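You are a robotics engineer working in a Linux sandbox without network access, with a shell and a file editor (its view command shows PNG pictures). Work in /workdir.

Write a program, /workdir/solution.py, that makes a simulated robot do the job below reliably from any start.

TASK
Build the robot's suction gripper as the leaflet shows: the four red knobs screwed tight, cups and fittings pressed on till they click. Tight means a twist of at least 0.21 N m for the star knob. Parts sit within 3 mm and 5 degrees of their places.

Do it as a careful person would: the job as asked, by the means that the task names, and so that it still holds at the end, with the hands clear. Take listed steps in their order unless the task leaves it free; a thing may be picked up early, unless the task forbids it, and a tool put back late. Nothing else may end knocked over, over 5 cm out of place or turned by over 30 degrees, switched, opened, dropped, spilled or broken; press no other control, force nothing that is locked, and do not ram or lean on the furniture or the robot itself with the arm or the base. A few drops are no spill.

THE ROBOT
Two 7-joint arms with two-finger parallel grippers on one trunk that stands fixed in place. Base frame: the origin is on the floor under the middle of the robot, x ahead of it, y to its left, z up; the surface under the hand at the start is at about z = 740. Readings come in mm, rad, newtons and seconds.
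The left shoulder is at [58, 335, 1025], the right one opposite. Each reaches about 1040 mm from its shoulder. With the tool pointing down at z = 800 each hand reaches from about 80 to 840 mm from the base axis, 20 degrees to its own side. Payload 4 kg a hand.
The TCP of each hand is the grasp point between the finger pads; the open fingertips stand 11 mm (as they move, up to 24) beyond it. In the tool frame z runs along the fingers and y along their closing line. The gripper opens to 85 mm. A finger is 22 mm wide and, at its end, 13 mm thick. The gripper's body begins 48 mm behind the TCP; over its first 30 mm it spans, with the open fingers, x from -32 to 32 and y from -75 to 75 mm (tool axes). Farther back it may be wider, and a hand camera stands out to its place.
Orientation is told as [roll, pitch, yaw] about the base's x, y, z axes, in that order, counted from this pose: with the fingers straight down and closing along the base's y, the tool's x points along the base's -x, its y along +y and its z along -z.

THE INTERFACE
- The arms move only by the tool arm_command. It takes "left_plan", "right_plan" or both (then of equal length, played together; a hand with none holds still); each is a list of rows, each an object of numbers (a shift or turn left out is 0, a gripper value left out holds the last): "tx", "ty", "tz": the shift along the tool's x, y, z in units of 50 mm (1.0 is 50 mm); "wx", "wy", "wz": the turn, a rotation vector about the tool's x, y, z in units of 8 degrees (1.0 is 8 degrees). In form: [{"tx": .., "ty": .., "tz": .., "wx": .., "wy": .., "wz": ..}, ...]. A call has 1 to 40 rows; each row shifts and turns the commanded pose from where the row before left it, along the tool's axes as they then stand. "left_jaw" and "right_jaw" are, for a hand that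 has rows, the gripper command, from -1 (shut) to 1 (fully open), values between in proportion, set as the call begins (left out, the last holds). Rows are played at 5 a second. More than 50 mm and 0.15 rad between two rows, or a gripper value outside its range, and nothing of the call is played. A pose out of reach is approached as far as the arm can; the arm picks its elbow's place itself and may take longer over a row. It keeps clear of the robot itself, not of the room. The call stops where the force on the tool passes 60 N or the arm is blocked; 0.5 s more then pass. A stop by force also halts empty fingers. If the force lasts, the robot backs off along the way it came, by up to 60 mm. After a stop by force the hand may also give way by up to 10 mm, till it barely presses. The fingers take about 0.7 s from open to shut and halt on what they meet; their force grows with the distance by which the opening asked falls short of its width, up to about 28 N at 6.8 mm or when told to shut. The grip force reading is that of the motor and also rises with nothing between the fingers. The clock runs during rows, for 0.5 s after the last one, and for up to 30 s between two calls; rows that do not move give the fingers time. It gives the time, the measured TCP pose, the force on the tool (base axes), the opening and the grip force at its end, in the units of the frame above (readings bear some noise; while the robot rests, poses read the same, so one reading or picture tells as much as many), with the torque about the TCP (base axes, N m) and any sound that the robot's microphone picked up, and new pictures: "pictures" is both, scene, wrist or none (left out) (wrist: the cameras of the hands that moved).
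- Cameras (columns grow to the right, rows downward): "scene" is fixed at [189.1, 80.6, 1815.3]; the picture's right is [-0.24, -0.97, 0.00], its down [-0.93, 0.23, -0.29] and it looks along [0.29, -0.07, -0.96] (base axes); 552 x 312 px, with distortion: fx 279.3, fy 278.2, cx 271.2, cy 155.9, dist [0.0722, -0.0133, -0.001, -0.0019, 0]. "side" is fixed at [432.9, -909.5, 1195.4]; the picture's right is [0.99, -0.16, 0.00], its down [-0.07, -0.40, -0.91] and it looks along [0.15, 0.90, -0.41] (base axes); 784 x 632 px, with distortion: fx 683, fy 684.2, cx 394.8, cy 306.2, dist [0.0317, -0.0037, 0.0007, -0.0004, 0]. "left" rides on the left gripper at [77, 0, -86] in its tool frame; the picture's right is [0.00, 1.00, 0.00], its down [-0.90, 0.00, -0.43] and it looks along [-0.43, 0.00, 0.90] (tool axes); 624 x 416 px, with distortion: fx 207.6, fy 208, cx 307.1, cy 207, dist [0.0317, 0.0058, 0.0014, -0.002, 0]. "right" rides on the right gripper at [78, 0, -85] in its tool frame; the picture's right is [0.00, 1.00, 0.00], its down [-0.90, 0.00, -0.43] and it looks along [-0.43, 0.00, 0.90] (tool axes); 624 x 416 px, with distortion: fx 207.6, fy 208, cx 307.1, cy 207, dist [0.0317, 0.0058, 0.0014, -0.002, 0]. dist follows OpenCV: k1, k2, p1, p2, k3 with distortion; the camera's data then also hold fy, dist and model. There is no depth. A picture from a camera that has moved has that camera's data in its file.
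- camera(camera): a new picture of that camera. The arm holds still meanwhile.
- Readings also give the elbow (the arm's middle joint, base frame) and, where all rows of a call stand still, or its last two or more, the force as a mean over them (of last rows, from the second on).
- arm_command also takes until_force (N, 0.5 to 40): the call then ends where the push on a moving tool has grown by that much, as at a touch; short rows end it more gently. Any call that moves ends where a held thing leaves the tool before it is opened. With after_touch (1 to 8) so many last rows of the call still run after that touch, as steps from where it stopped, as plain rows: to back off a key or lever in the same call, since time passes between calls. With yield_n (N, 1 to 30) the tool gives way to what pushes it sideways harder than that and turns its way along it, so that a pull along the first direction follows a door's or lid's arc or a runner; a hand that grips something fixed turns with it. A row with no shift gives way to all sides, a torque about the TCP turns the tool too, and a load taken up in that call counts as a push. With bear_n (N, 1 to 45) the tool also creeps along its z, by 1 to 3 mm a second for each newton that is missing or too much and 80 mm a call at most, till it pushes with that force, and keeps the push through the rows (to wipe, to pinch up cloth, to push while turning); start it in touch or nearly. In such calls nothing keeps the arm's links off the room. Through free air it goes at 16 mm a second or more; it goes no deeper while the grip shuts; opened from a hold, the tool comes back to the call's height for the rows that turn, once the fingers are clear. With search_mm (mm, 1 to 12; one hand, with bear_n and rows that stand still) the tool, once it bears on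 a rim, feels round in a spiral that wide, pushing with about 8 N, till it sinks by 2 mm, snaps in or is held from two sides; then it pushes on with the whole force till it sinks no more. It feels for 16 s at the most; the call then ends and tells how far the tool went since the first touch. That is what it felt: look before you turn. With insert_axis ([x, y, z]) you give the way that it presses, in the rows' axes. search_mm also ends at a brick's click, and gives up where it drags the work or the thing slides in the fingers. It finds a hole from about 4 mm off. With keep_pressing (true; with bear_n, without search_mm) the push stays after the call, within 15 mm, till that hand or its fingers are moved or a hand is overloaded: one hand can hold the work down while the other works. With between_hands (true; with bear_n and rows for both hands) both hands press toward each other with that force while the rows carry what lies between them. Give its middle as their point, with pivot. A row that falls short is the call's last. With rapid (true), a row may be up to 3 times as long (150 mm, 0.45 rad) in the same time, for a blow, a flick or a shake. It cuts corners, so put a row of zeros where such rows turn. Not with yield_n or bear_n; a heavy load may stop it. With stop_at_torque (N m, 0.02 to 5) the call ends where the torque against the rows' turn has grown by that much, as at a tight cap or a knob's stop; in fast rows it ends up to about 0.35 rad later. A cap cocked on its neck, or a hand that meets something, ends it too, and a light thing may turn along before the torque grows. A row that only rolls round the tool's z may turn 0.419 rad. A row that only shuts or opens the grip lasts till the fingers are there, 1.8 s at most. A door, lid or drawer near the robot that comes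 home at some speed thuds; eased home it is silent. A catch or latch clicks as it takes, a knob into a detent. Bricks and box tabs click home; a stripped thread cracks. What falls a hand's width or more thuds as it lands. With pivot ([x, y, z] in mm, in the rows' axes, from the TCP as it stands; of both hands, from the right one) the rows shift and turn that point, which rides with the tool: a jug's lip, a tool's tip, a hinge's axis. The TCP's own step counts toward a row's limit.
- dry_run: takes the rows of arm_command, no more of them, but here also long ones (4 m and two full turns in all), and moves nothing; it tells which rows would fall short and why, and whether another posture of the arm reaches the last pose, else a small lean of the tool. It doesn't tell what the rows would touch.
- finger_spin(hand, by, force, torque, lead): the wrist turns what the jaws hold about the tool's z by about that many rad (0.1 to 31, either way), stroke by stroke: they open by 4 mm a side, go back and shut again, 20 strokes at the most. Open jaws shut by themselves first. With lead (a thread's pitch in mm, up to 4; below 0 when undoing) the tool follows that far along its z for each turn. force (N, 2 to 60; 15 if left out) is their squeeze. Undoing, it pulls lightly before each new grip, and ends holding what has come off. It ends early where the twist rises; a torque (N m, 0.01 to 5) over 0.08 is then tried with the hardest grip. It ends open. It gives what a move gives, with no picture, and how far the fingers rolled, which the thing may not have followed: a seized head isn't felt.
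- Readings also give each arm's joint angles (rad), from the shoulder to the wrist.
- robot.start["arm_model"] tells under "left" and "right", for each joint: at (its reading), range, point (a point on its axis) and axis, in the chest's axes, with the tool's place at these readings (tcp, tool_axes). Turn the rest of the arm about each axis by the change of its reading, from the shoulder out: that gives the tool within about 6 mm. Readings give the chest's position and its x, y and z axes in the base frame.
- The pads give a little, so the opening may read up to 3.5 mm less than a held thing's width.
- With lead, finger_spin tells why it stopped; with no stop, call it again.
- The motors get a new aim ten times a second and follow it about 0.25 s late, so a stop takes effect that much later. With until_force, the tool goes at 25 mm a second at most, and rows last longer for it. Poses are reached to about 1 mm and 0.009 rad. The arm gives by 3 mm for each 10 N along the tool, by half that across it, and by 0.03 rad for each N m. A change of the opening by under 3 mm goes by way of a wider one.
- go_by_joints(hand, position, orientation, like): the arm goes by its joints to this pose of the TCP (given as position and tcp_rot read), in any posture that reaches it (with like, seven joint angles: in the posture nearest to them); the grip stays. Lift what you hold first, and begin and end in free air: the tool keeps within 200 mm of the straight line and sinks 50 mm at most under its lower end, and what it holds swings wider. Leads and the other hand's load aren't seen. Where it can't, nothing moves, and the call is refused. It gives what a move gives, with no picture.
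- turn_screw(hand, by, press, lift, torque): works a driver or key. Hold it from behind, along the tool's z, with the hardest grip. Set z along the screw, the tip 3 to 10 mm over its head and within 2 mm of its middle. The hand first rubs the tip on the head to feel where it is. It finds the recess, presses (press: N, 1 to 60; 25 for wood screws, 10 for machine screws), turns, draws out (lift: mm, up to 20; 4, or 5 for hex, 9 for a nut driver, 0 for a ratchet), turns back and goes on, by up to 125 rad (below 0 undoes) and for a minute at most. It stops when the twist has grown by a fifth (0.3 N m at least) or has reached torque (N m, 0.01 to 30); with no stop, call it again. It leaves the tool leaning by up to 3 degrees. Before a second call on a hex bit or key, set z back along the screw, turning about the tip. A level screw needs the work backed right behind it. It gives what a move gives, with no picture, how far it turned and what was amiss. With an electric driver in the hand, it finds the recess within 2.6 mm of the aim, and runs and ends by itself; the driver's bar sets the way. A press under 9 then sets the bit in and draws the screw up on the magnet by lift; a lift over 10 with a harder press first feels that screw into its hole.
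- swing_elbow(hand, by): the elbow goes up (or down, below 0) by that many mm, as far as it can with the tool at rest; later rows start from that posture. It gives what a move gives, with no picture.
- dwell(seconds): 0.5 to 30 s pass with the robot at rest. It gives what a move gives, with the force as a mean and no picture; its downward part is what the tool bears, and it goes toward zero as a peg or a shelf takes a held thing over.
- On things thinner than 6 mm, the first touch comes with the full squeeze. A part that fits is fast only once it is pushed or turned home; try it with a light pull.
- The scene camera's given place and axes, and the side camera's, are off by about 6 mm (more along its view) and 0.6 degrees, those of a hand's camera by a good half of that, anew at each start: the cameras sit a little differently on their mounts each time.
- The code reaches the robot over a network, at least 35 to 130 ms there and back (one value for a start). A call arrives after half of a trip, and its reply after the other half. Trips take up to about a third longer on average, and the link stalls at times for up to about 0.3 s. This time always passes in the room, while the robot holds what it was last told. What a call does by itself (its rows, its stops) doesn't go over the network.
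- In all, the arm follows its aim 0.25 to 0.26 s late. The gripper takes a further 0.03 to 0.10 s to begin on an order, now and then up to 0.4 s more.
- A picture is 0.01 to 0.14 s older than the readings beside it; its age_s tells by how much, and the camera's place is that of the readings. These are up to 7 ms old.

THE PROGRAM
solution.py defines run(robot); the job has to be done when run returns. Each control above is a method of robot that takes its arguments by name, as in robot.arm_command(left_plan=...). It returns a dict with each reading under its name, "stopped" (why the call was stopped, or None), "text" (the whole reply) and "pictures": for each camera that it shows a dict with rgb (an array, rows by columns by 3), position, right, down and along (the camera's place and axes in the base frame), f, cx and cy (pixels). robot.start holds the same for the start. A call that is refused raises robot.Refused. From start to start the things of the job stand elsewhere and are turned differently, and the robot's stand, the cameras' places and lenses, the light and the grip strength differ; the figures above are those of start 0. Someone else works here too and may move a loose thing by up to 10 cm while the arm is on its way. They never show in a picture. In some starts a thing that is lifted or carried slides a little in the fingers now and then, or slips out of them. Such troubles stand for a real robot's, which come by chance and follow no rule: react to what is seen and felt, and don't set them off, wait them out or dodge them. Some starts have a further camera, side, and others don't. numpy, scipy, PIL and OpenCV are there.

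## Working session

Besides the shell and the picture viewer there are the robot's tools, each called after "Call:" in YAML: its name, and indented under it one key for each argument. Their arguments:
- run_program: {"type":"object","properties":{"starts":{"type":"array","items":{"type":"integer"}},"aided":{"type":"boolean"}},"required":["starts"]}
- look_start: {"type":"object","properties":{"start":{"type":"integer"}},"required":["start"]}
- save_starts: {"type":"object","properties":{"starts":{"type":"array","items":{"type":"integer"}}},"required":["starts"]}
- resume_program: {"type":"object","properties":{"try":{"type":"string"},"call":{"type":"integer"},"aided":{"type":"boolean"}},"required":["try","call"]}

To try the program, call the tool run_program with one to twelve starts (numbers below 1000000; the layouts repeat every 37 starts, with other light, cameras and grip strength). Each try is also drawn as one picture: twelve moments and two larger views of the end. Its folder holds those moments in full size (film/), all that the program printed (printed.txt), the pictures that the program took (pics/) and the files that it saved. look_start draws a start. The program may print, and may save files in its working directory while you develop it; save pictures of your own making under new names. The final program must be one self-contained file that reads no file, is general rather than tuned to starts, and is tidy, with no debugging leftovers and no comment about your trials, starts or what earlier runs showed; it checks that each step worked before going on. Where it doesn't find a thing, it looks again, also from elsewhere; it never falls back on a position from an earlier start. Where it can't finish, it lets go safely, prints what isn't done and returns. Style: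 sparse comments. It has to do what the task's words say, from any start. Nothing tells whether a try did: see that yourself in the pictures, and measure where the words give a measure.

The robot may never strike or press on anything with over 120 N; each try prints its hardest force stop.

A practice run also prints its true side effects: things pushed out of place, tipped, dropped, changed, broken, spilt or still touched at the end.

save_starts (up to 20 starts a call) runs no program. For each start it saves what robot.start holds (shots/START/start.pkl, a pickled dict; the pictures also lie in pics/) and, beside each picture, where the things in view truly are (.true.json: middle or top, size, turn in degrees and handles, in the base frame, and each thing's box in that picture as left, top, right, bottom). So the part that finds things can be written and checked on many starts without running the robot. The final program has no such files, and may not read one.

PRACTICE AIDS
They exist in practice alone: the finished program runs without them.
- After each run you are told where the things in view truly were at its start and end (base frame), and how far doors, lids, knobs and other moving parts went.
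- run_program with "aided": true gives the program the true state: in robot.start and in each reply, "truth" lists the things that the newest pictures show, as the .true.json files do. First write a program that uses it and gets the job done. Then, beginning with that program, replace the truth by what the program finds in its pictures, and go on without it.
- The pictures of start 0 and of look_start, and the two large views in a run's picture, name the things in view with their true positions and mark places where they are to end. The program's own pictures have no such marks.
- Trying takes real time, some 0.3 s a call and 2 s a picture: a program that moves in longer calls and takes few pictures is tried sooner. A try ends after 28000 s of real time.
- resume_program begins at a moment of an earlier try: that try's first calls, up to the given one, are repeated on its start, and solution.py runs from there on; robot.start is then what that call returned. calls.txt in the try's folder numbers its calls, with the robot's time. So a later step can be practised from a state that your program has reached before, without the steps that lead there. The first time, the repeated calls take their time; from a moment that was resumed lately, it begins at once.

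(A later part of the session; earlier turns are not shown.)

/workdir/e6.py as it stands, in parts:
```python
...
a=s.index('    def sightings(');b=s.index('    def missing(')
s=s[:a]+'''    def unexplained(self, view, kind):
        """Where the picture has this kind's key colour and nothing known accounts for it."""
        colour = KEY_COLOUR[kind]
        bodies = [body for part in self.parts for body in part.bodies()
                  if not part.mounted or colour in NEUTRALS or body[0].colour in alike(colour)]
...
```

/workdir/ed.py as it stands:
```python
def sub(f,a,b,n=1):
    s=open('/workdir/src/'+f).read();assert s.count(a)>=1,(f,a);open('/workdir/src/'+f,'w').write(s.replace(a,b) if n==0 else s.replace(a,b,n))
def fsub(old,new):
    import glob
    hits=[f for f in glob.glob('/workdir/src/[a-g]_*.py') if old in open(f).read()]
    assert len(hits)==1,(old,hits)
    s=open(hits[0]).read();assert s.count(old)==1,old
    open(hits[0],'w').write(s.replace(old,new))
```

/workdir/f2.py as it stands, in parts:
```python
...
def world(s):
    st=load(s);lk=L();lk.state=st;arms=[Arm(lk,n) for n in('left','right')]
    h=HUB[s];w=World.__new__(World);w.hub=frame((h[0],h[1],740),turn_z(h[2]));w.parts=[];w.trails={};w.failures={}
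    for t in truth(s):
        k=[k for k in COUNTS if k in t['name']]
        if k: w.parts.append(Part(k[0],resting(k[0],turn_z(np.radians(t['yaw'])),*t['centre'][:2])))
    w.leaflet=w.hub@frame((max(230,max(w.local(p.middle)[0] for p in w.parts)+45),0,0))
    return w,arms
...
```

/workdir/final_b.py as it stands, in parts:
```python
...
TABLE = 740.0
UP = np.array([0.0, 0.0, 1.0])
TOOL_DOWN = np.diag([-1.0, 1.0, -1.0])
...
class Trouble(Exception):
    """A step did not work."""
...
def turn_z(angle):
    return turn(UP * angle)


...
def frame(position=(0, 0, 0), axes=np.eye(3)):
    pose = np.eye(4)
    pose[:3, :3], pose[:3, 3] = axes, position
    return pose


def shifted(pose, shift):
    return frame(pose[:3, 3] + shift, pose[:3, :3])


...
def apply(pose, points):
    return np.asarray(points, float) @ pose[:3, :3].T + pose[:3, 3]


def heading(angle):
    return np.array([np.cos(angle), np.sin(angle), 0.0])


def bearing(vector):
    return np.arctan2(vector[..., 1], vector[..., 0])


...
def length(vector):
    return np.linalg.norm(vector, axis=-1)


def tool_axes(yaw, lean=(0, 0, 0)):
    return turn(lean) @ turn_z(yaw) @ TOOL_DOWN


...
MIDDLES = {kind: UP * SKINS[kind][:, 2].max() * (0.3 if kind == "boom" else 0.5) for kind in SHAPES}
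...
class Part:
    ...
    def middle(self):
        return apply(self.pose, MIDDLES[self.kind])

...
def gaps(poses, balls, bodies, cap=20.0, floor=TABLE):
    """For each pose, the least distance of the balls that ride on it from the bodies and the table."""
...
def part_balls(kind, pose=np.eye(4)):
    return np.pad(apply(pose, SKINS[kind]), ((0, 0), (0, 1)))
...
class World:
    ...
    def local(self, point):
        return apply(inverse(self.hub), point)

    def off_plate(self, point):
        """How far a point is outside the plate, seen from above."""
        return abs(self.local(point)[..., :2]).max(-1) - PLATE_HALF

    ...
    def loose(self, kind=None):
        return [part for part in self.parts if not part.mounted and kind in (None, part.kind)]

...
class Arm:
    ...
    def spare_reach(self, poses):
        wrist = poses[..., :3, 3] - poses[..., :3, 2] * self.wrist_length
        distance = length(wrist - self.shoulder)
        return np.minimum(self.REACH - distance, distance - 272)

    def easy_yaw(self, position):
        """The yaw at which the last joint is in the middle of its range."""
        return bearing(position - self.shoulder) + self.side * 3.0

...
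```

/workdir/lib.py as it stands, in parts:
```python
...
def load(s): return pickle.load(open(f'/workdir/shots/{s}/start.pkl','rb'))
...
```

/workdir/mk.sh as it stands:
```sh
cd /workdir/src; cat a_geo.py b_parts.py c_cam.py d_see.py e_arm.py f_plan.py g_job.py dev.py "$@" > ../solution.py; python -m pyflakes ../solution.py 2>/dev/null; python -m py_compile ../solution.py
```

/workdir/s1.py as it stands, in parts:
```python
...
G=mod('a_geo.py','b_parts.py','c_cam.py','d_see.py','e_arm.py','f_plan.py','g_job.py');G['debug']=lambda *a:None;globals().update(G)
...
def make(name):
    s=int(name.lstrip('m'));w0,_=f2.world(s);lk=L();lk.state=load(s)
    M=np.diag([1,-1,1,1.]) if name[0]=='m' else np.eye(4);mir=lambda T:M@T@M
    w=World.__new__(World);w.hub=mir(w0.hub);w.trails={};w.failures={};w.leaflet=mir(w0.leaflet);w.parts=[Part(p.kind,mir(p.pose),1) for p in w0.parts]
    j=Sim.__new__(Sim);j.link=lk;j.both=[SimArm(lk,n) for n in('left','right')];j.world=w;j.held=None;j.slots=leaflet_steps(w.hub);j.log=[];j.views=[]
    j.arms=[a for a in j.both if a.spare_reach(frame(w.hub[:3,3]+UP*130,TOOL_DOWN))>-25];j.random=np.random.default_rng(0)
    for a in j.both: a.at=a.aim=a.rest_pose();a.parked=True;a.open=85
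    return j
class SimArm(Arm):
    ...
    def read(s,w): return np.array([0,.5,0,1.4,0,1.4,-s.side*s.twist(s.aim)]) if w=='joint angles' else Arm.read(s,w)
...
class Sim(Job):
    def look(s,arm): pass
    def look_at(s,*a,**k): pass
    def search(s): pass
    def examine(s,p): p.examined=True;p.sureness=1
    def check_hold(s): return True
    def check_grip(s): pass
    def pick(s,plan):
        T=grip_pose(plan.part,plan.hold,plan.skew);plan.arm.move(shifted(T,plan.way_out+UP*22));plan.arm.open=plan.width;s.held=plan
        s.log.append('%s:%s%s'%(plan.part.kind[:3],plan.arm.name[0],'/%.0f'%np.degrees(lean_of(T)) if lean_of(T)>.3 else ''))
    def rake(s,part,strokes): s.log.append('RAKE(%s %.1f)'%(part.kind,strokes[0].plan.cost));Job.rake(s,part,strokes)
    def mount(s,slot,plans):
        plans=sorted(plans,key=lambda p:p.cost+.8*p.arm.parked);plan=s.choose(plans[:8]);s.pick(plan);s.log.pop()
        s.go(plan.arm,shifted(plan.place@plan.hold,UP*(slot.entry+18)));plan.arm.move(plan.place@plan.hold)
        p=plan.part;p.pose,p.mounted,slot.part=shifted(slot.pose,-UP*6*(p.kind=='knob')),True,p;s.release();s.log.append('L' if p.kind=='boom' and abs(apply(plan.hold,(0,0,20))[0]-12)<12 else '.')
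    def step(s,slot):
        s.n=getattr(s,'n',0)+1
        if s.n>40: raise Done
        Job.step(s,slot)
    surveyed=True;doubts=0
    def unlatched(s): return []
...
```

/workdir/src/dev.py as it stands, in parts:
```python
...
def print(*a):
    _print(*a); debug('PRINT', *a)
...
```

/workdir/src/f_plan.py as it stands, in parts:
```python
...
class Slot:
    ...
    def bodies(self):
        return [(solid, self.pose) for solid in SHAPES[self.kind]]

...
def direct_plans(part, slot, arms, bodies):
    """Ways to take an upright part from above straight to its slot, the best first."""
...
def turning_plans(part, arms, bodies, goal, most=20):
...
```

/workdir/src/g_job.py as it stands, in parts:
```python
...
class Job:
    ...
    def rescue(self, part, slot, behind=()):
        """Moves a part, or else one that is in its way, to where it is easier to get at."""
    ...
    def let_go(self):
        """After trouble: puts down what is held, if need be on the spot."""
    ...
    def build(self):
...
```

```bash
cd /workdir; cat > s16.py <<'E'
# late stage: a part moved by up to 100 mm when it is about to be taken: s16.py seed n
from s1 import *
rng=np.random.default_rng(int(sys.argv[1]));G['print']=lambda m:None;N=int(sys.argv[2]);bad=0;tot=0
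kinds=sys.argv[3].split(',') if len(sys.argv)>3 else ['knob']*2+['cup']*3+['filter','ejector','silencer','sensor']
def case(rng):
    global tot
    while True:
        lay=int(rng.integers(37));j=make(str(lay));w=j.world;kind=kinds[rng.integers(len(kinds))]
        k=rng.choice([i for i,s in enumerate(j.slots) if s.kind==kind])
        for s in j.slots[:k]:
            c=w.loose(s.kind);p=c[rng.integers(len(c))];p.pose,p.mounted,s.part=shifted(s.pose,-UP*6*(p.kind=='knob')),True,p
        c=[p for p in w.loose(kind) if w.off_plate(p.middle)>25]
        for _ in range(8*bool(c)):
            p=c[rng.integers(len(c))]
            pose=shifted(p.pose,heading(rng.uniform(0,6.3))*rng.uniform(40,100))
            if gaps(frame(UP*1)@pose,part_balls(p.kind),w.bodies(p),floor=0)[0]>0:
                tot+=1
                if w.off_plate(apply(pose,MIDDLES[p.kind]))<20: p.pose=pose;return lay,j,p,j.slots[k]
if __name__=='__main__':
  for n in range(N):
    lay,j,p,slot=case(rng);w=j.world;pose=p.pose;k=0;t0=time.time()
    while k<9 and not direct_plans(p,slot,j.arms,w.bodies(p)):
        k+=1;p.sureness=1;p.moves+=1
        try: j.rescue(p,slot)
        except Trouble as t: p.failures+=1;j.let_go()
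    bad+=k==9
    if k>6: print(n,lay,p.kind,k,'local',w.local(pose[:3,3])[:2],'spare',[round(a.spare_reach(frame(pose[:3,3],TOOL_DOWN))) for a in j.both],' '.join(j.log)[:40],'%.0fs'%(time.time()-t0),flush=True)
  print('bad',bad,'of',N,'of',tot)
E
cat > s17.py <<'E'
from s1 import *
G['print']=lambda m:j.log.append('['+m[4:30]+']')
for dx in (0,-4):
    j=make('19');w=j.world;p=min(w.loose('boom'),key=lambda p:length(p.middle[:2]-[746,-55]));p.pose=frame((707+dx,-119,TABLE),turn_z(np.radians(-88)))
    t0=time.time()
    try: j.build();r='ok'
    except (Trouble,Done) as e: r='FAIL '+str(e)
    print(r,'%.0fs'%(time.time()-t0),' '.join(j.log).replace('. ','.')[:500],flush=True)
E
(timeout 280 python s16.py 1 50 > /tmp/a1.txt 2>&1 & (timeout 120 python s17.py; timeout 160 python s16.py 2 25) > /tmp/a2.txt 2>&1; wait); cat /tmp/a1.txt /tmp/a2.txt
```

```text
0 18 cup 9 local [ 73. -64.] spare [-67, 136]  126s
5 5 knob 9 local [87. 38.] spare [196, 150]  93s
ok 41s boo:l/20 sen:r kno:l sen:r cup:r RAKE(boom 4.1) boo:r RAKE(boom 2.6) boo:r .L ..............
ok 40s boo:l/20 sen:r kno:l sen:r cup:r RAKE(boom 4.4) boo:r RAKE(boom 2.6) boo:r .L ..............
2 30 cup 9 local [108. -66.] spare [-47, 13]  119s
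```

```bash
cd /workdir; cat > s18.py <<'E'
from s16 import *
import s16,pickle
rows=[]
for n in range(N):
    lay,j,p,slot=case(rng);w=j.world;p.failures=5
    fixed=w.bodies(*w.loose())
    ok=bool(direct_plans(p,slot,j.arms,fixed) or turning_plans(p,j.arms,fixed,0,most=2))
    rows.append((ok,lay,p.kind,w.local(p.middle)[:2]))
    if not ok: print(lay,p.kind,w.local(p.middle)[:2],max(round(a.spare_reach(frame(p.middle,TOOL_DOWN))) for a in j.both),end=' | ',flush=True)
print('\nstuck',sum(not r[0] for r in rows),'of',N,'of',s16.tot)
E
(timeout 150 python s18.py 1 70 > /tmp/a1.txt 2>&1 & timeout 150 python s18.py 2 70 > /tmp/a2.txt 2>&1; wait); cat /tmp/a1.txt /tmp/a2.txt
```

```text
18 cup [ 73. -64.] 135 | 5 knob [87. 38.] 195 | 18 cup [ 77. -46.] 127 | 33 knob [74.  4.] 163 | 22 silencer [ 73. -57.] 130 | 1 knob [-100.  -53.] 1 | 10 cup [88. 44.] 5 | 26 filter [ 90. -60.] 94 | 7 cup [ 96. -49.] 16 | 9 cup [105.  53.] 204 | 
stuck 10 of 70 of 1537
30 cup [108. -66.] 12 | 33 knob [ 96. -54.] 165 | 22 knob [104.  37.] 96 | 30 cup [ 85. -41.] 23 | 31 cup [108. -45.] 4 | 
stuck 5 of 70 of 1236
```

```bash
cd /workdir; ls runs/044_start313/film; python - <<'E'
import glob,json,cv2,numpy as np
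from scipy.spatial.transform import Rotation
r='runs/044_start313'
for f in sorted(glob.glob(r+'/pics/*_[lr]*.json'),key=lambda f:int(f.split('/')[-1].split('_')[0])):
    n=int(f.split('/')[-1].split('_')[0])
    if 175<n<830:
        c=json.load(open(f));al,dn,rt=map(np.array,(c['along'],c['down'],c['right']))
        z=.9*al-.43*dn;x=-.43*al-.9*dn;p=np.array(c['position'])-77*x+86*z
        print(f.split('/')[-1][:5],p.round().astype(int).tolist(),'z',z.round(1).tolist(),'yaw %.1f'%np.arctan2(-x[1],-x[0]),end=' | ')
fs=[f for f in sorted(glob.glob(r+'/film/*.png')) if 330<int(f.split('_')[-1][:-5])<700]
cv2.imwrite('v/a.png',np.hstack([cv2.imread(f) for f in fs]));print(fs)
E
```

```text
00_0s.png
01_44s.png
02_101s.png
03_172s.png
04_272s.png
05_378s.png
06_592s.png
07_818s.png
08_1018s.png
09_1211s.png
10_1510s.png
11_1732s.png
177_l [669, 80, 846] z [0.0, -0.0, -1.0] yaw 2.2 | 181_l [729, 86, 846] z [0.2, -0.0, -1.0] yaw 3.0 | 186_l [741, 82, 782] z [0.2, -0.0, -1.0] yaw 2.9 | 192_l [586, 297, 807] z [0.9, 0.2, -0.3] yaw -2.9 | 199_l [536, 282, 799] z [0.9, 0.2, -0.3] yaw -2.9 | 205_l [602, 285, 820] z [-0.0, -0.0, -1.0] yaw -2.7 | 274_l [615, 277, 830] z [-0.0, -0.0, -1.0] yaw -2.7 | 354_l [642, 302, 812] z [-0.0, -0.0, -1.0] yaw 2.8 | 357_l [571, 328, 833] z [0.0, 0.0, -1.0] yaw -1.8 | 373_l [710, 327, 837] z [-0.0, -0.0, -1.0] yaw -3.1 | 377_l [712, 324, 772] z [0.0, 0.0, -1.0] yaw -3.1 | 381_l [674, 113, 880] z [-0.0, -0.0, -1.0] yaw -2.4 | 391_l [672, 114, 888] z [0.0, 0.0, -1.0] yaw -2.4 | 453_l [745, 499, 836] z [-0.0, -0.0, -1.0] yaw 1.8 | 457_l [747, 499, 774] z [0.0, -0.0, -1.0] yaw 1.8 | 516_l [735, 591, 798] z [-0.0, 0.0, -1.0] yaw -2.9 | 522_l [735, 587, 828] z [0.0, 0.0, -1.0] yaw -2.9 | 548_l [679, 586, 829] z [0.0, 0.0, -1.0] yaw -1.6 | 635_l [691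, 556, 816] z [-0.0, -0.0, -1.0] yaw -1.3 | 715_l [737, 580, 840] z [0.1, 0.1, -1.0] yaw 1.8 | 718_l [695, 616, 840] z [-0.0, -0.0, -1.0] yaw -2.2 | 744_l [738, 588, 837] z [-0.0, -0.0, -1.0] yaw -2.9 | 748_l [735, 591, 775] z [-0.0, 0.0, -1.0] yaw -2.9 | 752_l [661, -2, 874] z [0.0, -0.0, -1.0] yaw 2.4 | 762_l [661, 0, 891] z [0.0, -0.0, -1.0] yaw 2.4 | 798_l [510, 329, 838] z [-0.0, -0.0, -1.0] yaw -2.9 | 802_l [506, 329, 774] z [-0.0, 0.0, -1.0] yaw -2.9 | 807_l [550, 113, 878] z [-0.0, -0.0, -1.0] yaw 2.4 | 816_l [549, 113, 887] z [0.0, -0.0, -1.0] yaw 2.4 | 828_l [603, 435, 840] z [0.0, -0.0, -1.0] yaw -2.4 | ['runs/044_start313/film/05_378s.png', 'runs/044_start313/film/06_592s.png']
```

View /workdir/v/a.png

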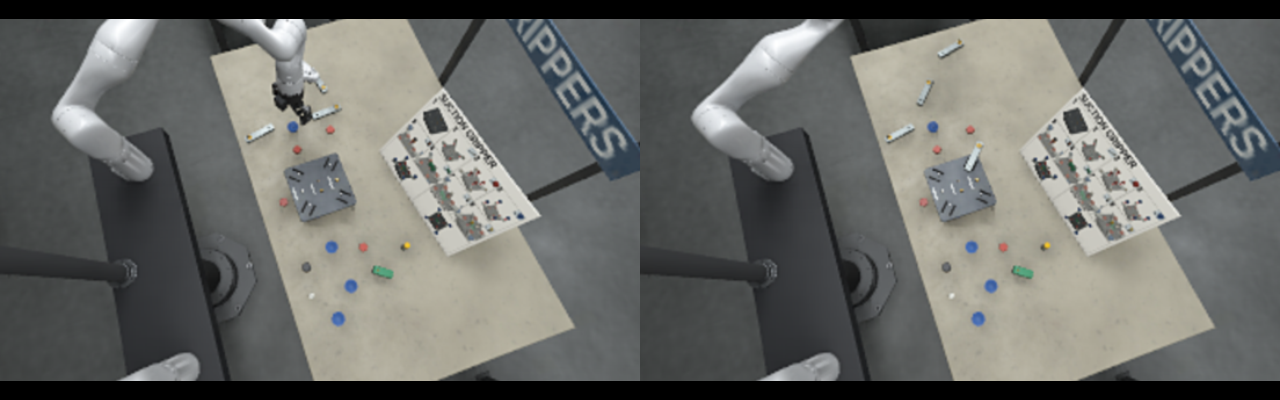

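```bash
cd /workdir; cp -r src src_bak9; python - <<'E'
from ed import fsub
fsub('''        """Whether the wrist is bent the other way, so that the last joint is half a turn off."""
        return self.read("joint angles")[5] < -0.5
''','''        """Whether the forearm is rolled over and the wrist is bent the other way."""
        roll, bend = self.read("joint angles")[4:6]
        return abs(roll) > 1.6 and bend < -0.2
''')
fsub('return bearing(position - self.shoulder) + self.side * 3.0','return bearing(position - self.shoulder) + self.side * (0.3 if self.flipped else 3.0)')
fsub('return frame(spot, tool_axes(self.easy_yaw(spot) - self.side))','return frame(spot, tool_axes(self.side * 2.75))')
fsub('''        for angle, overlap, side in itertools.product(np.arange(-1.0, 1.01, 0.125), (14, 7), (1, -1)):
            push = turn_z(angle) @ outward
            ahead = np.cross(UP, push) * side
''','''        for angle, short, side in itertools.product(np.arange(-1.0, 1.01, 0.125), (False, True), (1, -1)):
            push = turn_z(angle) @ outward
            ahead = np.cross(UP, push) * side
            overlap = min(7, ((skin - part.middle) @ ahead).min() + 30) if short else 14
''')
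fsub('3 * abs(pitch) + (overlap < 10) + (end < 0)','3 * abs(pitch) + short + (end < 0)')
fsub('''        part.examined = False
        raise Trouble(f"the {part.kind} cannot be got at")
''','''        part.examined = False
        if covered and not booms and part.failures > 4:
            self.borrow_boom(part)
        raise Trouble(f"the {part.kind} cannot be got at")

    def borrow_boom(self, part):
        """Has the nearest boom that is not screwed down yet taken off again, to rake with."""
        slots = [boom for boom, knob in zip(self.slots[:4], self.slots[4:]) if boom.part and not knob.part]
        if slots and self.borrowed < 2:
            slot = min(slots, key=lambda slot: length(slot.pose[:3, 3] - part.middle))
            slot.part.mounted, slot.part = False, None
            part.moves = 0
            self.borrowed += 1
''')
fsub('self.surveyed, self.doubts = False, 0','self.surveyed, self.doubts, self.borrowed = False, 0, 0')
fsub('''        patience = 20 if slot.kind == "boom" and len(world.loose("boom")) == 1 else 7  # the last boom is the last rake
        blocked = [(part, own) for part, own in blocked
                   if part.failures + part.moves < patience or own is slot or part.level > TABLE]
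''','''        blocked = [(part, own) for part, own in blocked
                   if part.failures + part.moves < patience(part) or own is slot or part.level > TABLE]
''')
fsub('''            return part.failures + part.moves - 3 * fallen, -world.off_plate(part.middle)

''','''            return part.failures + part.moves - 3 * fallen, -world.off_plate(part.middle)

        def patience(part):
            last_rake = slot.kind == "boom" and len(world.loose("boom")) - (part.kind == "boom") == 1
            return 7 + 9 * (world.off_plate(part.middle) < 45) + 12 * last_rake

''')
E
sed -i 's/surveyed=True;doubts=0/surveyed=True;doubts=0;borrowed=0/' s1.py
sh mk.sh
cat > s17.py <<'E'
from s1 import *
G['print']=lambda m:j.log.append('['+m[4:24]+']')
for late in map(int,sys.argv[1:]):
    j=make('19');w=j.world;p=min(w.loose('boom'),key=lambda p:length(p.middle[:2]-[746,-55]));p.pose=frame((707,-119,TABLE),turn_z(np.radians(-88)))
    for s,b in zip(j.slots[:late],[b for b in w.loose('boom') if b is not p]): b.pose,b.mounted,s.part=s.pose,True,b
    t0=time.time()
    try: j.build();r='ok'
    except (Trouble,Done) as e: r='FAIL '+str(e)
    print(r,'%.0fs'%(time.time()-t0),' '.join(j.log).replace('. ','.')[:500],flush=True)
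E
(timeout 250 python s17.py 3 > /tmp/a1.txt 2>&1 & timeout 250 python s17.py 0 2 > /tmp/a2.txt 2>&1; wait); cat /tmp/a1.txt /tmp/a2.txt
```

```text
Traceback (most recent call last):
  File "/workdir/s17.py", line 7, in <module>
    try: j.build();r='ok'
         ~~~~~~~^^
  File "g_job.py", line 619, in build
  File "/workdir/s1.py", line 43, in step
    Job.step(s,slot)
    ~~~~~~~~^^^^^^^^
  File "g_job.py", line 584, in step
  File "e_arm.py", line 51, in flipped
  File "/workdir/s1.py", line 20, in read
    def read(s,w): return np.array([0,.5,0,1.4,0,1.4,-s.side*s.twist(s.aim)]) if w=='joint angles' else Arm.read(s,w)
                                                             ~~~~~~~^^^^^^^
  File "e_arm.py", line 64, in twist
  File "e_arm.py", line 61, in easy_yaw
  File "e_arm.py", line 51, in flipped
  File "/workdir/s1.py", line 20, in read
    def read(s,w): return np.array([0,.5,0,1.4,0,1.4,-s.side*s.twist(s.aim)]) if w=='joint angles' else Arm.read(s,w)
                                                             ~~~~~~~^^^^^^^
  File "e_arm.py", line 64, in twist
  File "e_arm.py", line 61, in easy_yaw
  File "e_arm.py", line 51, in flipped
  File "/workdir/s1.py", line 20, in read
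    def read(s,w): return np.array([0,.5,0,1.4,0,1.4,-s.side*s.twist(s.aim)]) if w=='joint angles' else Arm.read(s,w)
                                                             ~~~~~~~^^^^^^^
  File "e_arm.py", line 64, in twist
  File "e_arm.py", line 61, in easy_yaw
  File "e_arm.py", line 51, in flipped
  File "/workdir/s1.py", line 20, in read
    def read(s,w): return np.array([0,.5,0,1.4,0,1.4,-s.side*s.twist(s.aim)]) if w=='joint angles' else Arm.read(s,w)
                                                             ~~~~~~~^^^^^^^
  File "e_arm.py", line 64, in twist
  File "e_arm.py", line 61, in easy_yaw
  File "e_arm.py", line 51, in flipped
  File "/workdir/s1.py", line 20, in read
    def read(s,w): return np.array([0,.5,0,1.4,0,1.4,-s.side*s.twist(s.aim)]) if w=='joint angles' else Arm.read(s,w)
                                                             ~~~~~~~^^^^^^^
  File "e_arm.py", line 64, in twist
  File "e_arm.py", line 61, in easy_yaw
  File "e_arm.py", line 51, in flipped
  File "/workdir/s1.py", line 20, in read
    def read(s,w): return np.array([0,.5,0,1.4,0,1.4,-s.side*s.twist(s.aim)]) if w=='joint angles' else Arm.read(s,w)
                                                             ~~~~~~~^^^^^^^
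  File "e_arm.py", line 64, in twist
  File "e_arm.py", line 61, in easy_yaw
  File "e_arm.py", line 51, in flipped
  File "/workdir/s1.py", line 20, in read
    def read(s,w): return np.array([0,.5,0,1.4,0,1.4,-s.side*s.twist(s.aim)]) if w=='joint angles' else Arm.read(s,w)
                                                             ~~~~~~~^^^^^^^
  File "e_arm.py", line 64, in twist
  File "e_arm.py", line 61, in easy_yaw
  File "e_arm.py", line 51, in flipped
  File "/workdir/s1.py", line 20, in read
    def read(s,w): return np.array([0,.5,0,1.4,0,1.4,-s.side*s.twist(s.aim)]) if w=='joint angles' else Arm.read(s,w)
                                                             ~~~~~~~^^^^^^^
  File "e_arm.py", line 64, in twist
  File "e_arm.py", line 61, in easy_yaw
  File "e_arm.py", line 51, in flipped
  File "/workdir/s1.py", line 20, in read
    def read(s,w): return np.array([0,.5,0,1.4,0,1.4,-s.side*s.twist(s.aim)]) if w=='joint angles' else Arm.read(s,w)
                                                             ~~~~~~~^^^^^^^
  File "e_arm.py", line 64, in twist
  File "e_arm.py", line 61, in easy_yaw
  File "e_arm.py", line 51, in flipped
  File "/workdir/s1.py", line 20, in read
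    def read(s,w): return np.array([0,.5,0,1.4,0,1.4,-s.side*s.twist(s.aim)]) if w=='joint angles' else Arm.read(s,w)
                                                             ~~~~~~~^^^^^^^
  File "e_arm.py", line 64, in twist
  File "e_arm.py", line 61, in easy_yaw
  File "e_arm.py", line 51, in flipped
  File "/workdir/s1.py", line 20, in read
    def read(s,w): return np.array([0,.5,0,1.4,0,1.4,-s.side*s.twist(s.aim)]) if w=='joint angles' else Arm.read(s,w)
                                                             ~~~~~~~^^^^^^^
  File "e_arm.py", line 64, in twist
  File "e_arm.py", line 61, in easy_yaw
  File "e_arm.py", line 51, in flipped
  File "/workdir/s1.py", line 20, in read
    def read(s,w): return np.array([0,.5,0,1.4,0,1.4,-s.side*s.twist(s.aim)]) if w=='joint angles' else Arm.read(s,w)
                                                             ~~~~~~~^^^^^^^
  File "e_arm.py", line 64, in twist
  File "e_arm.py", line 61, in easy_yaw
  File "e_arm.py", line 51, in flipped
  File "/workdir/s1.py", line 20, in read
    def read(s,w): return np.array([0,.5,0,1.4,0,1.4,-s.side*s.twist(s.aim)]) if w=='joint angles' else Arm.read(s,w)
                                                             ~~~~~~~^^^^^^^
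  File "e_arm.py", line 64, in twist
  File "e_arm.py", line 61, in easy_yaw
  File "e_arm.py", line 51, in flipped
  File "/workdir/s1.py", line 20, in read
    def read(s,w): return np.array([0,.5,0,1.4,0,1.4,-s.side*s.twist(s.aim)]) if w=='joint angles' else Arm.read(s,w)
                                                             ~~~~~~~^^^^^^^
  File "e_arm.py", line 64, in twist
  File "e_arm.py", line 61, in easy_yaw
  File "e_arm.py", line 51, in flipped
  File "/workdir/s1.py", line 20, in read
    def read(s,w): return np.array([0,.5,0,1.4,0,1.4,-s.side*s.twist(s.aim)]) if w=='joint angles' else Arm.read(s,w)
                                                             ~~~~~~~^^^^^^^
  File "e_arm.py", line 64, in twist
  File "e_arm.py", line 61, in easy_yaw
  File "e_arm.py", line 51, in flipped
  File "/workdir/s1.py", line 20, in read
    def read(s,w): return np.array([0,.5,0,1.4,0,1.4,-s.side*s.twist(s.aim)]) if w=='joint angles' else Arm.read(s,w)
                                                             ~~~~~~~^^^^^^^
  File "e_arm.py", line 64, in twist
  File "e_arm.py", line 61, in easy_yaw
  File "e_arm.py", line 51, in flipped
  File "/workdir/s1.py", line 20, in read
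    def read(s,w): return np.array([0,.5,0,1.4,0,1.4,-s.side*s.twist(s.aim)]) if w=='joint angles' else Arm.read(s,w)
                                                             ~~~~~~~^^^^^^^
  File "e_arm.py", line 64, in twist
  File "e_arm.py", line 61, in easy_yaw
  File "e_arm.py", line 51, in flipped
  File "/workdir/s1.py", line 20, in read
    def read(s,w): return np.array([0,.5,0,1.4,0,1.4,-s.side*s.twist(s.aim)]) if w=='joint angles' else Arm.read(s,w)
                                                             ~~~~~~~^^^^^^^
  File "e_arm.py", line 64, in twist
  File "e_arm.py", line 61, in easy_yaw
  File "e_arm.py", line 51, in flipped
  File "/workdir/s1.py", line 20, in read
    def read(s,w): return np.array([0,.5,0,1.4,0,1.4,-s.side*s.twist(s.aim)]) if w=='joint angles' else Arm.read(s,w)
                                                             ~~~~~~~^^^^^^^
  File "e_arm.py", line 64, in twist
  File "e_arm.py", line 61, in easy_yaw
  File "e_arm.py", line 51, in flipped
  File "/workdir/s1.py", line 20, in read
    def read(s,w): return np.array([0,.5,0,1.4,0,1.4,-s.side*s.twist(s.aim)]) if w=='joint angles' else Arm.read(s,w)
                                                             ~~~~~~~^^^^^^^
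  File "e_arm.py", line 64, in twist
  File "e_arm.py", line 61, in easy_yaw
  File "e_arm.py", line 51, in flipped
  File "/workdir/s1.py", line 20, in read
    def read(s,w): return np.array([0,.5,0,1.4,0,1.4,-s.side*s.twist(s.aim)]) if w=='joint angles' else Arm.read(s,w)
                                                             ~~~~~~~^^^^^^^
  File "e_arm.py", line 64, in twist
  File "e_arm.py", line 61, in easy_yaw
  File "e_arm.py", line 51, in flipped
  File "/workdir/s1.py", line 20, in read
    def read(s,w): return np.array([0,.5,0,1.4,0,1.4,-s.side*s.twist(s.aim)]) if w=='joint angles' else Arm.read(s,w)
                                                             ~~~~~~~^^^^^^^
  File "e_arm.py", line 64, in twist
  File "e_arm.py", line 61, in easy_yaw
  File "e_arm.py", line 51, in flipped
  File "/workdir/s1.py", line 20, in read
    def read(s,w): return np.array([0,.5,0,1.4,0,1.4,-s.side*s.twist(s.aim)]) if w=='joint angles' else Arm.read(s,w)
                                                             ~~~~~~~^^^^^^^
  File "e_arm.py", line 64, in twist
  File "e_arm.py", line 61, in easy_yaw
  File "e_arm.py", line 51, in flipped
  File "/workdir/s1.py", line 20, in read
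    def read(s,w): return np.array([0,.5,0,1.4,0,1.4,-s.side*s.twist(s.aim)]) if w=='joint angles' else Arm.read(s,w)
                                                             ~~~~~~~^^^^^^^
  File "e_arm.py", line 64, in twist
  File "e_arm.py", line 61, in easy_yaw
  File "e_arm.py", line 51, in flipped
  File "/workdir/s1.py", line 20, in read
    def read(s,w): return np.array([0,.5,0,1.4,0,1.4,-s.side*s.twist(s.aim)]) if w=='joint angles' else Arm.read(s,w)
                                                             ~~~~~~~^^^^^^^
  File "e_arm.py", line 64, in twist
  File "e_arm.py", line 61, in easy_yaw
  File "e_arm.py", line 51, in flipped
  File "/workdir/s1.py", line 20, in read
    def read(s,w): return np.array([0,.5,0,1.4,0,1.4,-s.side*s.twist(s.aim)]) if w=='joint angles' else Arm.read(s,w)
                                                             ~~~~~~~^^^^^^^
  File "e_arm.py", line 64, in twist
  File "e_arm.py", line 61, in easy_yaw
  File "e_arm.py", line 51, in flipped
  File "/workdir/s1.py", line 20, in read
    def read(s,w): return np.array([0,.5,0,1.4,0,1.4,-s.side*s.twist(s.aim)]) if w=='joint angles' else Arm.read(s,w)
                                                             ~~~~~~~^^^^^^^
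  File "e_arm.py", line 64, in twist
  File "e_arm.py", line 61, in easy_yaw
  File "e_arm.py", line 51, in flipped
  File "/workdir/s1.py", line 20, in read
    def read(s,w): return np.array([0,.5,0,1.4,0,1.4,-s.side*s.twist(s.aim)]) if w=='joint angles' else Arm.read(s,w)
                                                             ~~~~~~~^^^^^^^
  File "e_arm.py", line 64, in twist
  File "e_arm.py", line 61, in easy_yaw
  File "e_arm.py", line 51, in flipped
  File "/workdir/s1.py", line 20, in read
    def read(s,w): return np.array([0,.5,0,1.4,0,1.4,-s.side*s.twist(s.aim)]) if w=='joint angles' else Arm.read(s,w)
                                                             ~~~~~~~^^^^^^^
  File "e_arm.py", line 64, in twist
  File "e_arm.py", line 61, in easy_yaw
  File "e_arm.py", line 51, in flipped
  File "/workdir/s1.py", line 20, in read
    def read(s,w): return np.array([0,.5,0,1.4,0,1.4,-s.side*s.twist(s.aim)]) if w=='joint angles' else Arm.read(s,w)
                                                             ~~~~~~~^^^^^^^
  File "e_arm.py", line 64, in twist
  File "e_arm.py", line 61, in easy_yaw
  File "e_arm.py", line 51, in flipped
  File "/workdir/s1.py", line 20, in read
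    def read(s,w): return np.array([0,.5,0,1.4,0,1.4,-s.side*s.twist(s.aim)]) if w=='joint angles' else Arm.read(s,w)
                                                             ~~~~~~~^^^^^^^
  File "e_arm.py", line 64, in twist
  File "e_arm.py", line 61, in easy_yaw
  File "e_arm.py", line 51, in flipped
  File "/workdir/s1.py", line 20, in read
    def read(s,w): return np.array([0,.5,0,1.4,0,1.4,-s.side*s.twist(s.aim)]) if w=='joint angles' else Arm.read(s,w)
                                                             ~~~~~~~^^^^^^^
  File "e_arm.py", line 64, in twist
  File "e_arm.py", line 61, in easy_yaw
  File "e_arm.py", line 51, in flipped
  File "/workdir/s1.py", line 20, in read
    def read(s,w): return np.array([0,.5,0,1.4,0,1.4,-s.side*s.twist(s.aim)]) if w=='joint angles' else Arm.read(s,w)
                                                             ~~~~~~~^^^^^^^
  File "e_arm.py", line 64, in twist
  File "e_arm.py", line 61, in easy_yaw
  File "e_arm.py", line 51, in flipped
  File "/workdir/s1.py", line 20, in read
    def read(s,w): return np.array([0,.5,0,1.4,0,1.4,-s.side*s.twist(s.aim)]) if w=='joint angles' else Arm.read(s,w)
                                                             ~~~~~~~^^^^^^^
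  File "e_arm.py", line 64, in twist
  File "e_arm.py", line 61, in easy_yaw
  File "e_arm.py", line 51, in flipped
  File "/workdir/s1.py", line 20, in read
    def read(s,w): return np.array([0,.5,0,1.4,0,1.4,-s.side*s.twist(s.aim)]) if w=='joint angles' else Arm.read(s,w)
                                                             ~~~~~~~^^^^^^^
  File "e_arm.py", line 64, in twist
  File "e_arm.py", line 61, in easy_yaw
  File "e_arm.py", line 51, in flipped
  File "/workdir/s1.py", line 20, in read
    def read(s,w): return np.array([0,.5,0,1.4,0,1.4,-s.side*s.twist(s.aim)]) if w=='joint angles' else Arm.read(s,w)
                                                             ~~~~~~~^^^^^^^
  File "e_arm.py", line 64, in twist
  File "e_arm.py", line 61, in easy_yaw
  File "e_arm.py", line 51, in flipped
  File "/workdir/s1.py", line 20, in read
    def read(s,w): return np.array([0,.5,0,1.4,0,1.4,-s.side*s.twist(s.aim)]) if w=='joint angles' else Arm.read(s,w)
                                                             ~~~~~~~^^^^^^^
  File "e_arm.py", line 64, in twist
  File "e_arm.py", line 61, in easy_yaw
  File "e_arm.py", line 51, in flipped
  File "/workdir/s1.py", line 20, in read
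    def read(s,w): return np.array([0,.5,0,1.4,0,1.4,-s.side*s.twist(s.aim)]) if w=='joint angles' else Arm.read(s,w)
                                                             ~~~~~~~^^^^^^^
  File "e_arm.py", line 64, in twist
  File "e_arm.py", line 61, in easy_yaw
  File "e_arm.py", line 51, in flipped
  File "/workdir/s1.py", line 20, in read
    def read(s,w): return np.array([0,.5,0,1.4,0,1.4,-s.side*s.twist(s.aim)]) if w=='joint angles' else Arm.read(s,w)
                                                             ~~~~~~~^^^^^^^
  File "e_arm.py", line 64, in twist
  File "e_arm.py", line 61, in easy_yaw
  File "e_arm.py", line 51, in flipped
  File "/workdir/s1.py", line 20, in read
    def read(s,w): return np.array([0,.5,0,1.4,0,1.4,-s.side*s.twist(s.aim)]) if w=='joint angles' else Arm.read(s,w)
                                                             ~~~~~~~^^^^^^^
  File "e_arm.py", line 64, in twist
  File "e_arm.py", line 61, in easy_yaw
  File "e_arm.py", line 51, in flipped
  File "/workdir/s1.py", line 20, in read
    def read(s,w): return np.array([0,.5,0,1.4,0,1.4,-s.side*s.twist(s.aim)]) if w=='joint angles' else Arm.read(s,w)
                                                             ~~~~~~~^^^^^^^
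  File "e_arm.py", line 64, in twist
  File "e_arm.py", line 61, in easy_yaw
  File "e_arm.py", line 51, in flipped
  File "/workdir/s1.py", line 20, in read
    def read(s,w): return np.array([0,.5,0,1.4,0,1.4,-s.side*s.twist(s.aim)]) if w=='joint angles' else Arm.read(s,w)
                                                             ~~~~~~~^^^^^^^
  File "e_arm.py", line 64, in twist
< truncated lines 261-2753 >
...                 ~~~~~~~^^^^^^^
  File "e_arm.py", line 64, in twist
  File "e_arm.py", line 61, in easy_yaw
  File "e_arm.py", line 51, in flipped
  File "/workdir/s1.py", line 20, in read
    def read(s,w): return np.array([0,.5,0,1.4,0,1.4,-s.side*s.twist(s.aim)]) if w=='joint angles' else Arm.read(s,w)
                                                             ~~~~~~~^^^^^^^
  File "e_arm.py", line 64, in twist
  File "e_arm.py", line 61, in easy_yaw
  File "e_arm.py", line 51, in flipped
  File "/workdir/s1.py", line 20, in read
    def read(s,w): return np.array([0,.5,0,1.4,0,1.4,-s.side*s.twist(s.aim)]) if w=='joint angles' else Arm.read(s,w)
                                                             ~~~~~~~^^^^^^^
  File "e_arm.py", line 64, in twist
  File "e_arm.py", line 61, in easy_yaw
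  File "e_arm.py", line 51, in flipped
  File "/workdir/s1.py", line 20, in read
    def read(s,w): return np.array([0,.5,0,1.4,0,1.4,-s.side*s.twist(s.aim)]) if w=='joint angles' else Arm.read(s,w)
                                                             ~~~~~~~^^^^^^^
  File "e_arm.py", line 64, in twist
  File "e_arm.py", line 61, in easy_yaw
  File "e_arm.py", line 51, in flipped
  File "/workdir/s1.py", line 20, in read
    def read(s,w): return np.array([0,.5,0,1.4,0,1.4,-s.side*s.twist(s.aim)]) if w=='joint angles' else Arm.read(s,w)
                                                             ~~~~~~~^^^^^^^
  File "e_arm.py", line 64, in twist
  File "e_arm.py", line 61, in easy_yaw
  File "e_arm.py", line 51, in flipped
  File "/workdir/s1.py", line 20, in read
    def read(s,w): return np.array([0,.5,0,1.4,0,1.4,-s.side*s.twist(s.aim)]) if w=='joint angles' else Arm.read(s,w)
                                                             ~~~~~~~^^^^^^^
  File "e_arm.py", line 64, in twist
  File "e_arm.py", line 61, in easy_yaw
  File "e_arm.py", line 51, in flipped
  File "/workdir/s1.py", line 20, in read
    def read(s,w): return np.array([0,.5,0,1.4,0,1.4,-s.side*s.twist(s.aim)]) if w=='joint angles' else Arm.read(s,w)
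                                                             ~~~~~~~^^^^^^^
  File "e_arm.py", line 64, in twist
  File "e_arm.py", line 61, in easy_yaw
  File "e_arm.py", line 51, in flipped
  File "/workdir/s1.py", line 20, in read
    def read(s,w): return np.array([0,.5,0,1.4,0,1.4,-s.side*s.twist(s.aim)]) if w=='joint angles' else Arm.read(s,w)
                                                             ~~~~~~~^^^^^^^
  File "e_arm.py", line 64, in twist
  File "e_arm.py", line 61, in easy_yaw
  File "e_arm.py", line 51, in flipped
  File "/workdir/s1.py", line 20, in read
    def read(s,w): return np.array([0,.5,0,1.4,0,1.4,-s.side*s.twist(s.aim)]) if w=='joint angles' else Arm.read(s,w)
                                                             ~~~~~~~^^^^^^^
  File "e_arm.py", line 64, in twist
  File "e_arm.py", line 61, in easy_yaw
  File "e_arm.py", line 51, in flipped
  File "/workdir/s1.py", line 20, in read
    def read(s,w): return np.array([0,.5,0,1.4,0,1.4,-s.side*s.twist(s.aim)]) if w=='joint angles' else Arm.read(s,w)
                                                             ~~~~~~~^^^^^^^
  File "e_arm.py", line 64, in twist
  File "e_arm.py", line 61, in easy_yaw
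  File "e_arm.py", line 51, in flipped
  File "/workdir/s1.py", line 20, in read
    def read(s,w): return np.array([0,.5,0,1.4,0,1.4,-s.side*s.twist(s.aim)]) if w=='joint angles' else Arm.read(s,w)
                                                             ~~~~~~~^^^^^^^
  File "e_arm.py", line 64, in twist
  File "e_arm.py", line 61, in easy_yaw
  File "e_arm.py", line 51, in flipped
  File "/workdir/s1.py", line 20, in read
    def read(s,w): return np.array([0,.5,0,1.4,0,1.4,-s.side*s.twist(s.aim)]) if w=='joint angles' else Arm.read(s,w)
                                                             ~~~~~~~^^^^^^^
  File "e_arm.py", line 64, in twist
  File "e_arm.py", line 61, in easy_yaw
  File "e_arm.py", line 51, in flipped
  File "/workdir/s1.py", line 20, in read
    def read(s,w): return np.array([0,.5,0,1.4,0,1.4,-s.side*s.twist(s.aim)]) if w=='joint angles' else Arm.read(s,w)
                                                             ~~~~~~~^^^^^^^
  File "e_arm.py", line 64, in twist
  File "e_arm.py", line 61, in easy_yaw
  File "e_arm.py", line 51, in flipped
  File "/workdir/s1.py", line 20, in read
    def read(s,w): return np.array([0,.5,0,1.4,0,1.4,-s.side*s.twist(s.aim)]) if w=='joint angles' else Arm.read(s,w)
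                                                             ~~~~~~~^^^^^^^
  File "e_arm.py", line 64, in twist
  File "e_arm.py", line 61, in easy_yaw
  File "e_arm.py", line 51, in flipped
  File "/workdir/s1.py", line 20, in read
    def read(s,w): return np.array([0,.5,0,1.4,0,1.4,-s.side*s.twist(s.aim)]) if w=='joint angles' else Arm.read(s,w)
                                                             ~~~~~~~^^^^^^^
  File "e_arm.py", line 64, in twist
  File "e_arm.py", line 61, in easy_yaw
  File "e_arm.py", line 51, in flipped
  File "/workdir/s1.py", line 20, in read
    def read(s,w): return np.array([0,.5,0,1.4,0,1.4,-s.side*s.twist(s.aim)]) if w=='joint angles' else Arm.read(s,w)
                                                             ~~~~~~~^^^^^^^
  File "e_arm.py", line 64, in twist
  File "e_arm.py", line 61, in easy_yaw
  File "e_arm.py", line 51, in flipped
  File "/workdir/s1.py", line 20, in read
    def read(s,w): return np.array([0,.5,0,1.4,0,1.4,-s.side*s.twist(s.aim)]) if w=='joint angles' else Arm.read(s,w)
                                                             ~~~~~~~^^^^^^^
  File "e_arm.py", line 64, in twist
  File "e_arm.py", line 61, in easy_yaw
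  File "e_arm.py", line 51, in flipped
  File "/workdir/s1.py", line 20, in read
    def read(s,w): return np.array([0,.5,0,1.4,0,1.4,-s.side*s.twist(s.aim)]) if w=='joint angles' else Arm.read(s,w)
                                                             ~~~~~~~^^^^^^^
  File "e_arm.py", line 64, in twist
  File "e_arm.py", line 61, in easy_yaw
  File "e_arm.py", line 51, in flipped
  File "/workdir/s1.py", line 20, in read
    def read(s,w): return np.array([0,.5,0,1.4,0,1.4,-s.side*s.twist(s.aim)]) if w=='joint angles' else Arm.read(s,w)
                                                             ~~~~~~~^^^^^^^
  File "e_arm.py", line 64, in twist
  File "e_arm.py", line 61, in easy_yaw
  File "e_arm.py", line 51, in flipped
  File "/workdir/s1.py", line 20, in read
    def read(s,w): return np.array([0,.5,0,1.4,0,1.4,-s.side*s.twist(s.aim)]) if w=='joint angles' else Arm.read(s,w)
                                                             ~~~~~~~^^^^^^^
  File "e_arm.py", line 64, in twist
  File "e_arm.py", line 61, in easy_yaw
  File "e_arm.py", line 51, in flipped
  File "/workdir/s1.py", line 20, in read
    def read(s,w): return np.array([0,.5,0,1.4,0,1.4,-s.side*s.twist(s.aim)]) if w=='joint angles' else Arm.read(s,w)
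                                                             ~~~~~~~^^^^^^^
  File "e_arm.py", line 64, in twist
  File "e_arm.py", line 61, in easy_yaw
  File "e_arm.py", line 51, in flipped
  File "/workdir/s1.py", line 20, in read
    def read(s,w): return np.array([0,.5,0,1.4,0,1.4,-s.side*s.twist(s.aim)]) if w=='joint angles' else Arm.read(s,w)
                                                             ~~~~~~~^^^^^^^
  File "e_arm.py", line 64, in twist
  File "e_arm.py", line 61, in easy_yaw
  File "e_arm.py", line 51, in flipped
  File "/workdir/s1.py", line 20, in read
    def read(s,w): return np.array([0,.5,0,1.4,0,1.4,-s.side*s.twist(s.aim)]) if w=='joint angles' else Arm.read(s,w)
                                                             ~~~~~~~^^^^^^^
  File "e_arm.py", line 64, in twist
  File "e_arm.py", line 61, in easy_yaw
  File "e_arm.py", line 51, in flipped
  File "/workdir/s1.py", line 20, in read
    def read(s,w): return np.array([0,.5,0,1.4,0,1.4,-s.side*s.twist(s.aim)]) if w=='joint angles' else Arm.read(s,w)
                                                             ~~~~~~~^^^^^^^
  File "e_arm.py", line 64, in twist
  File "e_arm.py", line 61, in easy_yaw
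  File "e_arm.py", line 51, in flipped
  File "/workdir/s1.py", line 20, in read
    def read(s,w): return np.array([0,.5,0,1.4,0,1.4,-s.side*s.twist(s.aim)]) if w=='joint angles' else Arm.read(s,w)
                                                             ~~~~~~~^^^^^^^
  File "e_arm.py", line 64, in twist
  File "e_arm.py", line 61, in easy_yaw
  File "e_arm.py", line 51, in flipped
  File "/workdir/s1.py", line 20, in read
    def read(s,w): return np.array([0,.5,0,1.4,0,1.4,-s.side*s.twist(s.aim)]) if w=='joint angles' else Arm.read(s,w)
                                                             ~~~~~~~^^^^^^^
  File "e_arm.py", line 64, in twist
  File "e_arm.py", line 61, in easy_yaw
  File "e_arm.py", line 51, in flipped
  File "/workdir/s1.py", line 20, in read
    def read(s,w): return np.array([0,.5,0,1.4,0,1.4,-s.side*s.twist(s.aim)]) if w=='joint angles' else Arm.read(s,w)
                                                             ~~~~~~~^^^^^^^
  File "e_arm.py", line 64, in twist
  File "e_arm.py", line 61, in easy_yaw
  File "e_arm.py", line 51, in flipped
  File "/workdir/s1.py", line 20, in read
    def read(s,w): return np.array([0,.5,0,1.4,0,1.4,-s.side*s.twist(s.aim)]) if w=='joint angles' else Arm.read(s,w)
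                                                             ~~~~~~~^^^^^^^
  File "e_arm.py", line 64, in twist
  File "e_arm.py", line 61, in easy_yaw
  File "e_arm.py", line 51, in flipped
  File "/workdir/s1.py", line 20, in read
    def read(s,w): return np.array([0,.5,0,1.4,0,1.4,-s.side*s.twist(s.aim)]) if w=='joint angles' else Arm.read(s,w)
                                                             ~~~~~~~^^^^^^^
  File "e_arm.py", line 64, in twist
  File "e_arm.py", line 61, in easy_yaw
  File "e_arm.py", line 51, in flipped
  File "/workdir/s1.py", line 20, in read
    def read(s,w): return np.array([0,.5,0,1.4,0,1.4,-s.side*s.twist(s.aim)]) if w=='joint angles' else Arm.read(s,w)
                                                             ~~~~~~~^^^^^^^
  File "e_arm.py", line 64, in twist
  File "e_arm.py", line 61, in easy_yaw
  File "e_arm.py", line 51, in flipped
  File "/workdir/s1.py", line 20, in read
    def read(s,w): return np.array([0,.5,0,1.4,0,1.4,-s.side*s.twist(s.aim)]) if w=='joint angles' else Arm.read(s,w)
                                                             ~~~~~~~^^^^^^^
  File "e_arm.py", line 64, in twist
  File "e_arm.py", line 61, in easy_yaw
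  File "e_arm.py", line 51, in flipped
  File "/workdir/s1.py", line 20, in read
    def read(s,w): return np.array([0,.5,0,1.4,0,1.4,-s.side*s.twist(s.aim)]) if w=='joint angles' else Arm.read(s,w)
                                                             ~~~~~~~^^^^^^^
  File "e_arm.py", line 64, in twist
  File "e_arm.py", line 61, in easy_yaw
  File "e_arm.py", line 51, in flipped
  File "/workdir/s1.py", line 20, in read
    def read(s,w): return np.array([0,.5,0,1.4,0,1.4,-s.side*s.twist(s.aim)]) if w=='joint angles' else Arm.read(s,w)
                                                             ~~~~~~~^^^^^^^
  File "e_arm.py", line 64, in twist
  File "e_arm.py", line 61, in easy_yaw
  File "e_arm.py", line 51, in flipped
  File "/workdir/s1.py", line 20, in read
    def read(s,w): return np.array([0,.5,0,1.4,0,1.4,-s.side*s.twist(s.aim)]) if w=='joint angles' else Arm.read(s,w)
                                                             ~~~~~~~^^^^^^^
  File "e_arm.py", line 64, in twist
  File "e_arm.py", line 61, in easy_yaw
  File "e_arm.py", line 51, in flipped
  File "/workdir/s1.py", line 20, in read
    def read(s,w): return np.array([0,.5,0,1.4,0,1.4,-s.side*s.twist(s.aim)]) if w=='joint angles' else Arm.read(s,w)
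                                                             ~~~~~~~^^^^^^^
  File "e_arm.py", line 64, in twist
  File "e_arm.py", line 61, in easy_yaw
  File "e_arm.py", line 51, in flipped
  File "/workdir/s1.py", line 20, in read
    def read(s,w): return np.array([0,.5,0,1.4,0,1.4,-s.side*s.twist(s.aim)]) if w=='joint angles' else Arm.read(s,w)
                                                             ~~~~~~~^^^^^^^
  File "e_arm.py", line 64, in twist
  File "e_arm.py", line 61, in easy_yaw
  File "e_arm.py", line 51, in flipped
  File "/workdir/s1.py", line 20, in read
    def read(s,w): return np.array([0,.5,0,1.4,0,1.4,-s.side*s.twist(s.aim)]) if w=='joint angles' else Arm.read(s,w)
                                                             ~~~~~~~^^^^^^^
  File "e_arm.py", line 64, in twist
  File "e_arm.py", line 61, in easy_yaw
  File "e_arm.py", line 51, in flipped
  File "/workdir/s1.py", line 20, in read
    def read(s,w): return np.array([0,.5,0,1.4,0,1.4,-s.side*s.twist(s.aim)]) if w=='joint angles' else Arm.read(s,w)
                                                             ~~~~~~~^^^^^^^
  File "e_arm.py", line 64, in twist
  File "e_arm.py", line 61, in easy_yaw
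  File "e_arm.py", line 51, in flipped
  File "/workdir/s1.py", line 20, in read
    def read(s,w): return np.array([0,.5,0,1.4,0,1.4,-s.side*s.twist(s.aim)]) if w=='joint angles' else Arm.read(s,w)
                                                             ~~~~~~~^^^^^^^
  File "e_arm.py", line 64, in twist
  File "e_arm.py", line 61, in easy_yaw
  File "e_arm.py", line 51, in flipped
  File "/workdir/s1.py", line 20, in read
    def read(s,w): return np.array([0,.5,0,1.4,0,1.4,-s.side*s.twist(s.aim)]) if w=='joint angles' else Arm.read(s,w)
                                                             ~~~~~~~^^^^^^^
  File "e_arm.py", line 64, in twist
  File "e_arm.py", line 61, in easy_yaw
  File "e_arm.py", line 51, in flipped
  File "/workdir/s1.py", line 20, in read
    def read(s,w): return np.array([0,.5,0,1.4,0,1.4,-s.side*s.twist(s.aim)]) if w=='joint angles' else Arm.read(s,w)
                                                             ~~~~~~~^^^^^^^
  File "e_arm.py", line 64, in twist
  File "e_arm.py", line 61, in easy_yaw
  File "e_arm.py", line 51, in flipped
  File "/workdir/s1.py", line 20, in read
    def read(s,w): return np.array([0,.5,0,1.4,0,1.4,-s.side*s.twist(s.aim)]) if w=='joint angles' else Arm.read(s,w)
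                                                             ~~~~~~~^^^^^^^
  File "e_arm.py", line 64, in twist
  File "e_arm.py", line 61, in easy_yaw
  File "e_arm.py", line 51, in flipped
  File "/workdir/s1.py", line 20, in read
    def read(s,w): return np.array([0,.5,0,1.4,0,1.4,-s.side*s.twist(s.aim)]) if w=='joint angles' else Arm.read(s,w)
                                                             ~~~~~~~^^^^^^^
  File "e_arm.py", line 64, in twist
  File "e_arm.py", line 61, in easy_yaw
RecursionError: maximum recursion depth exceeded
```

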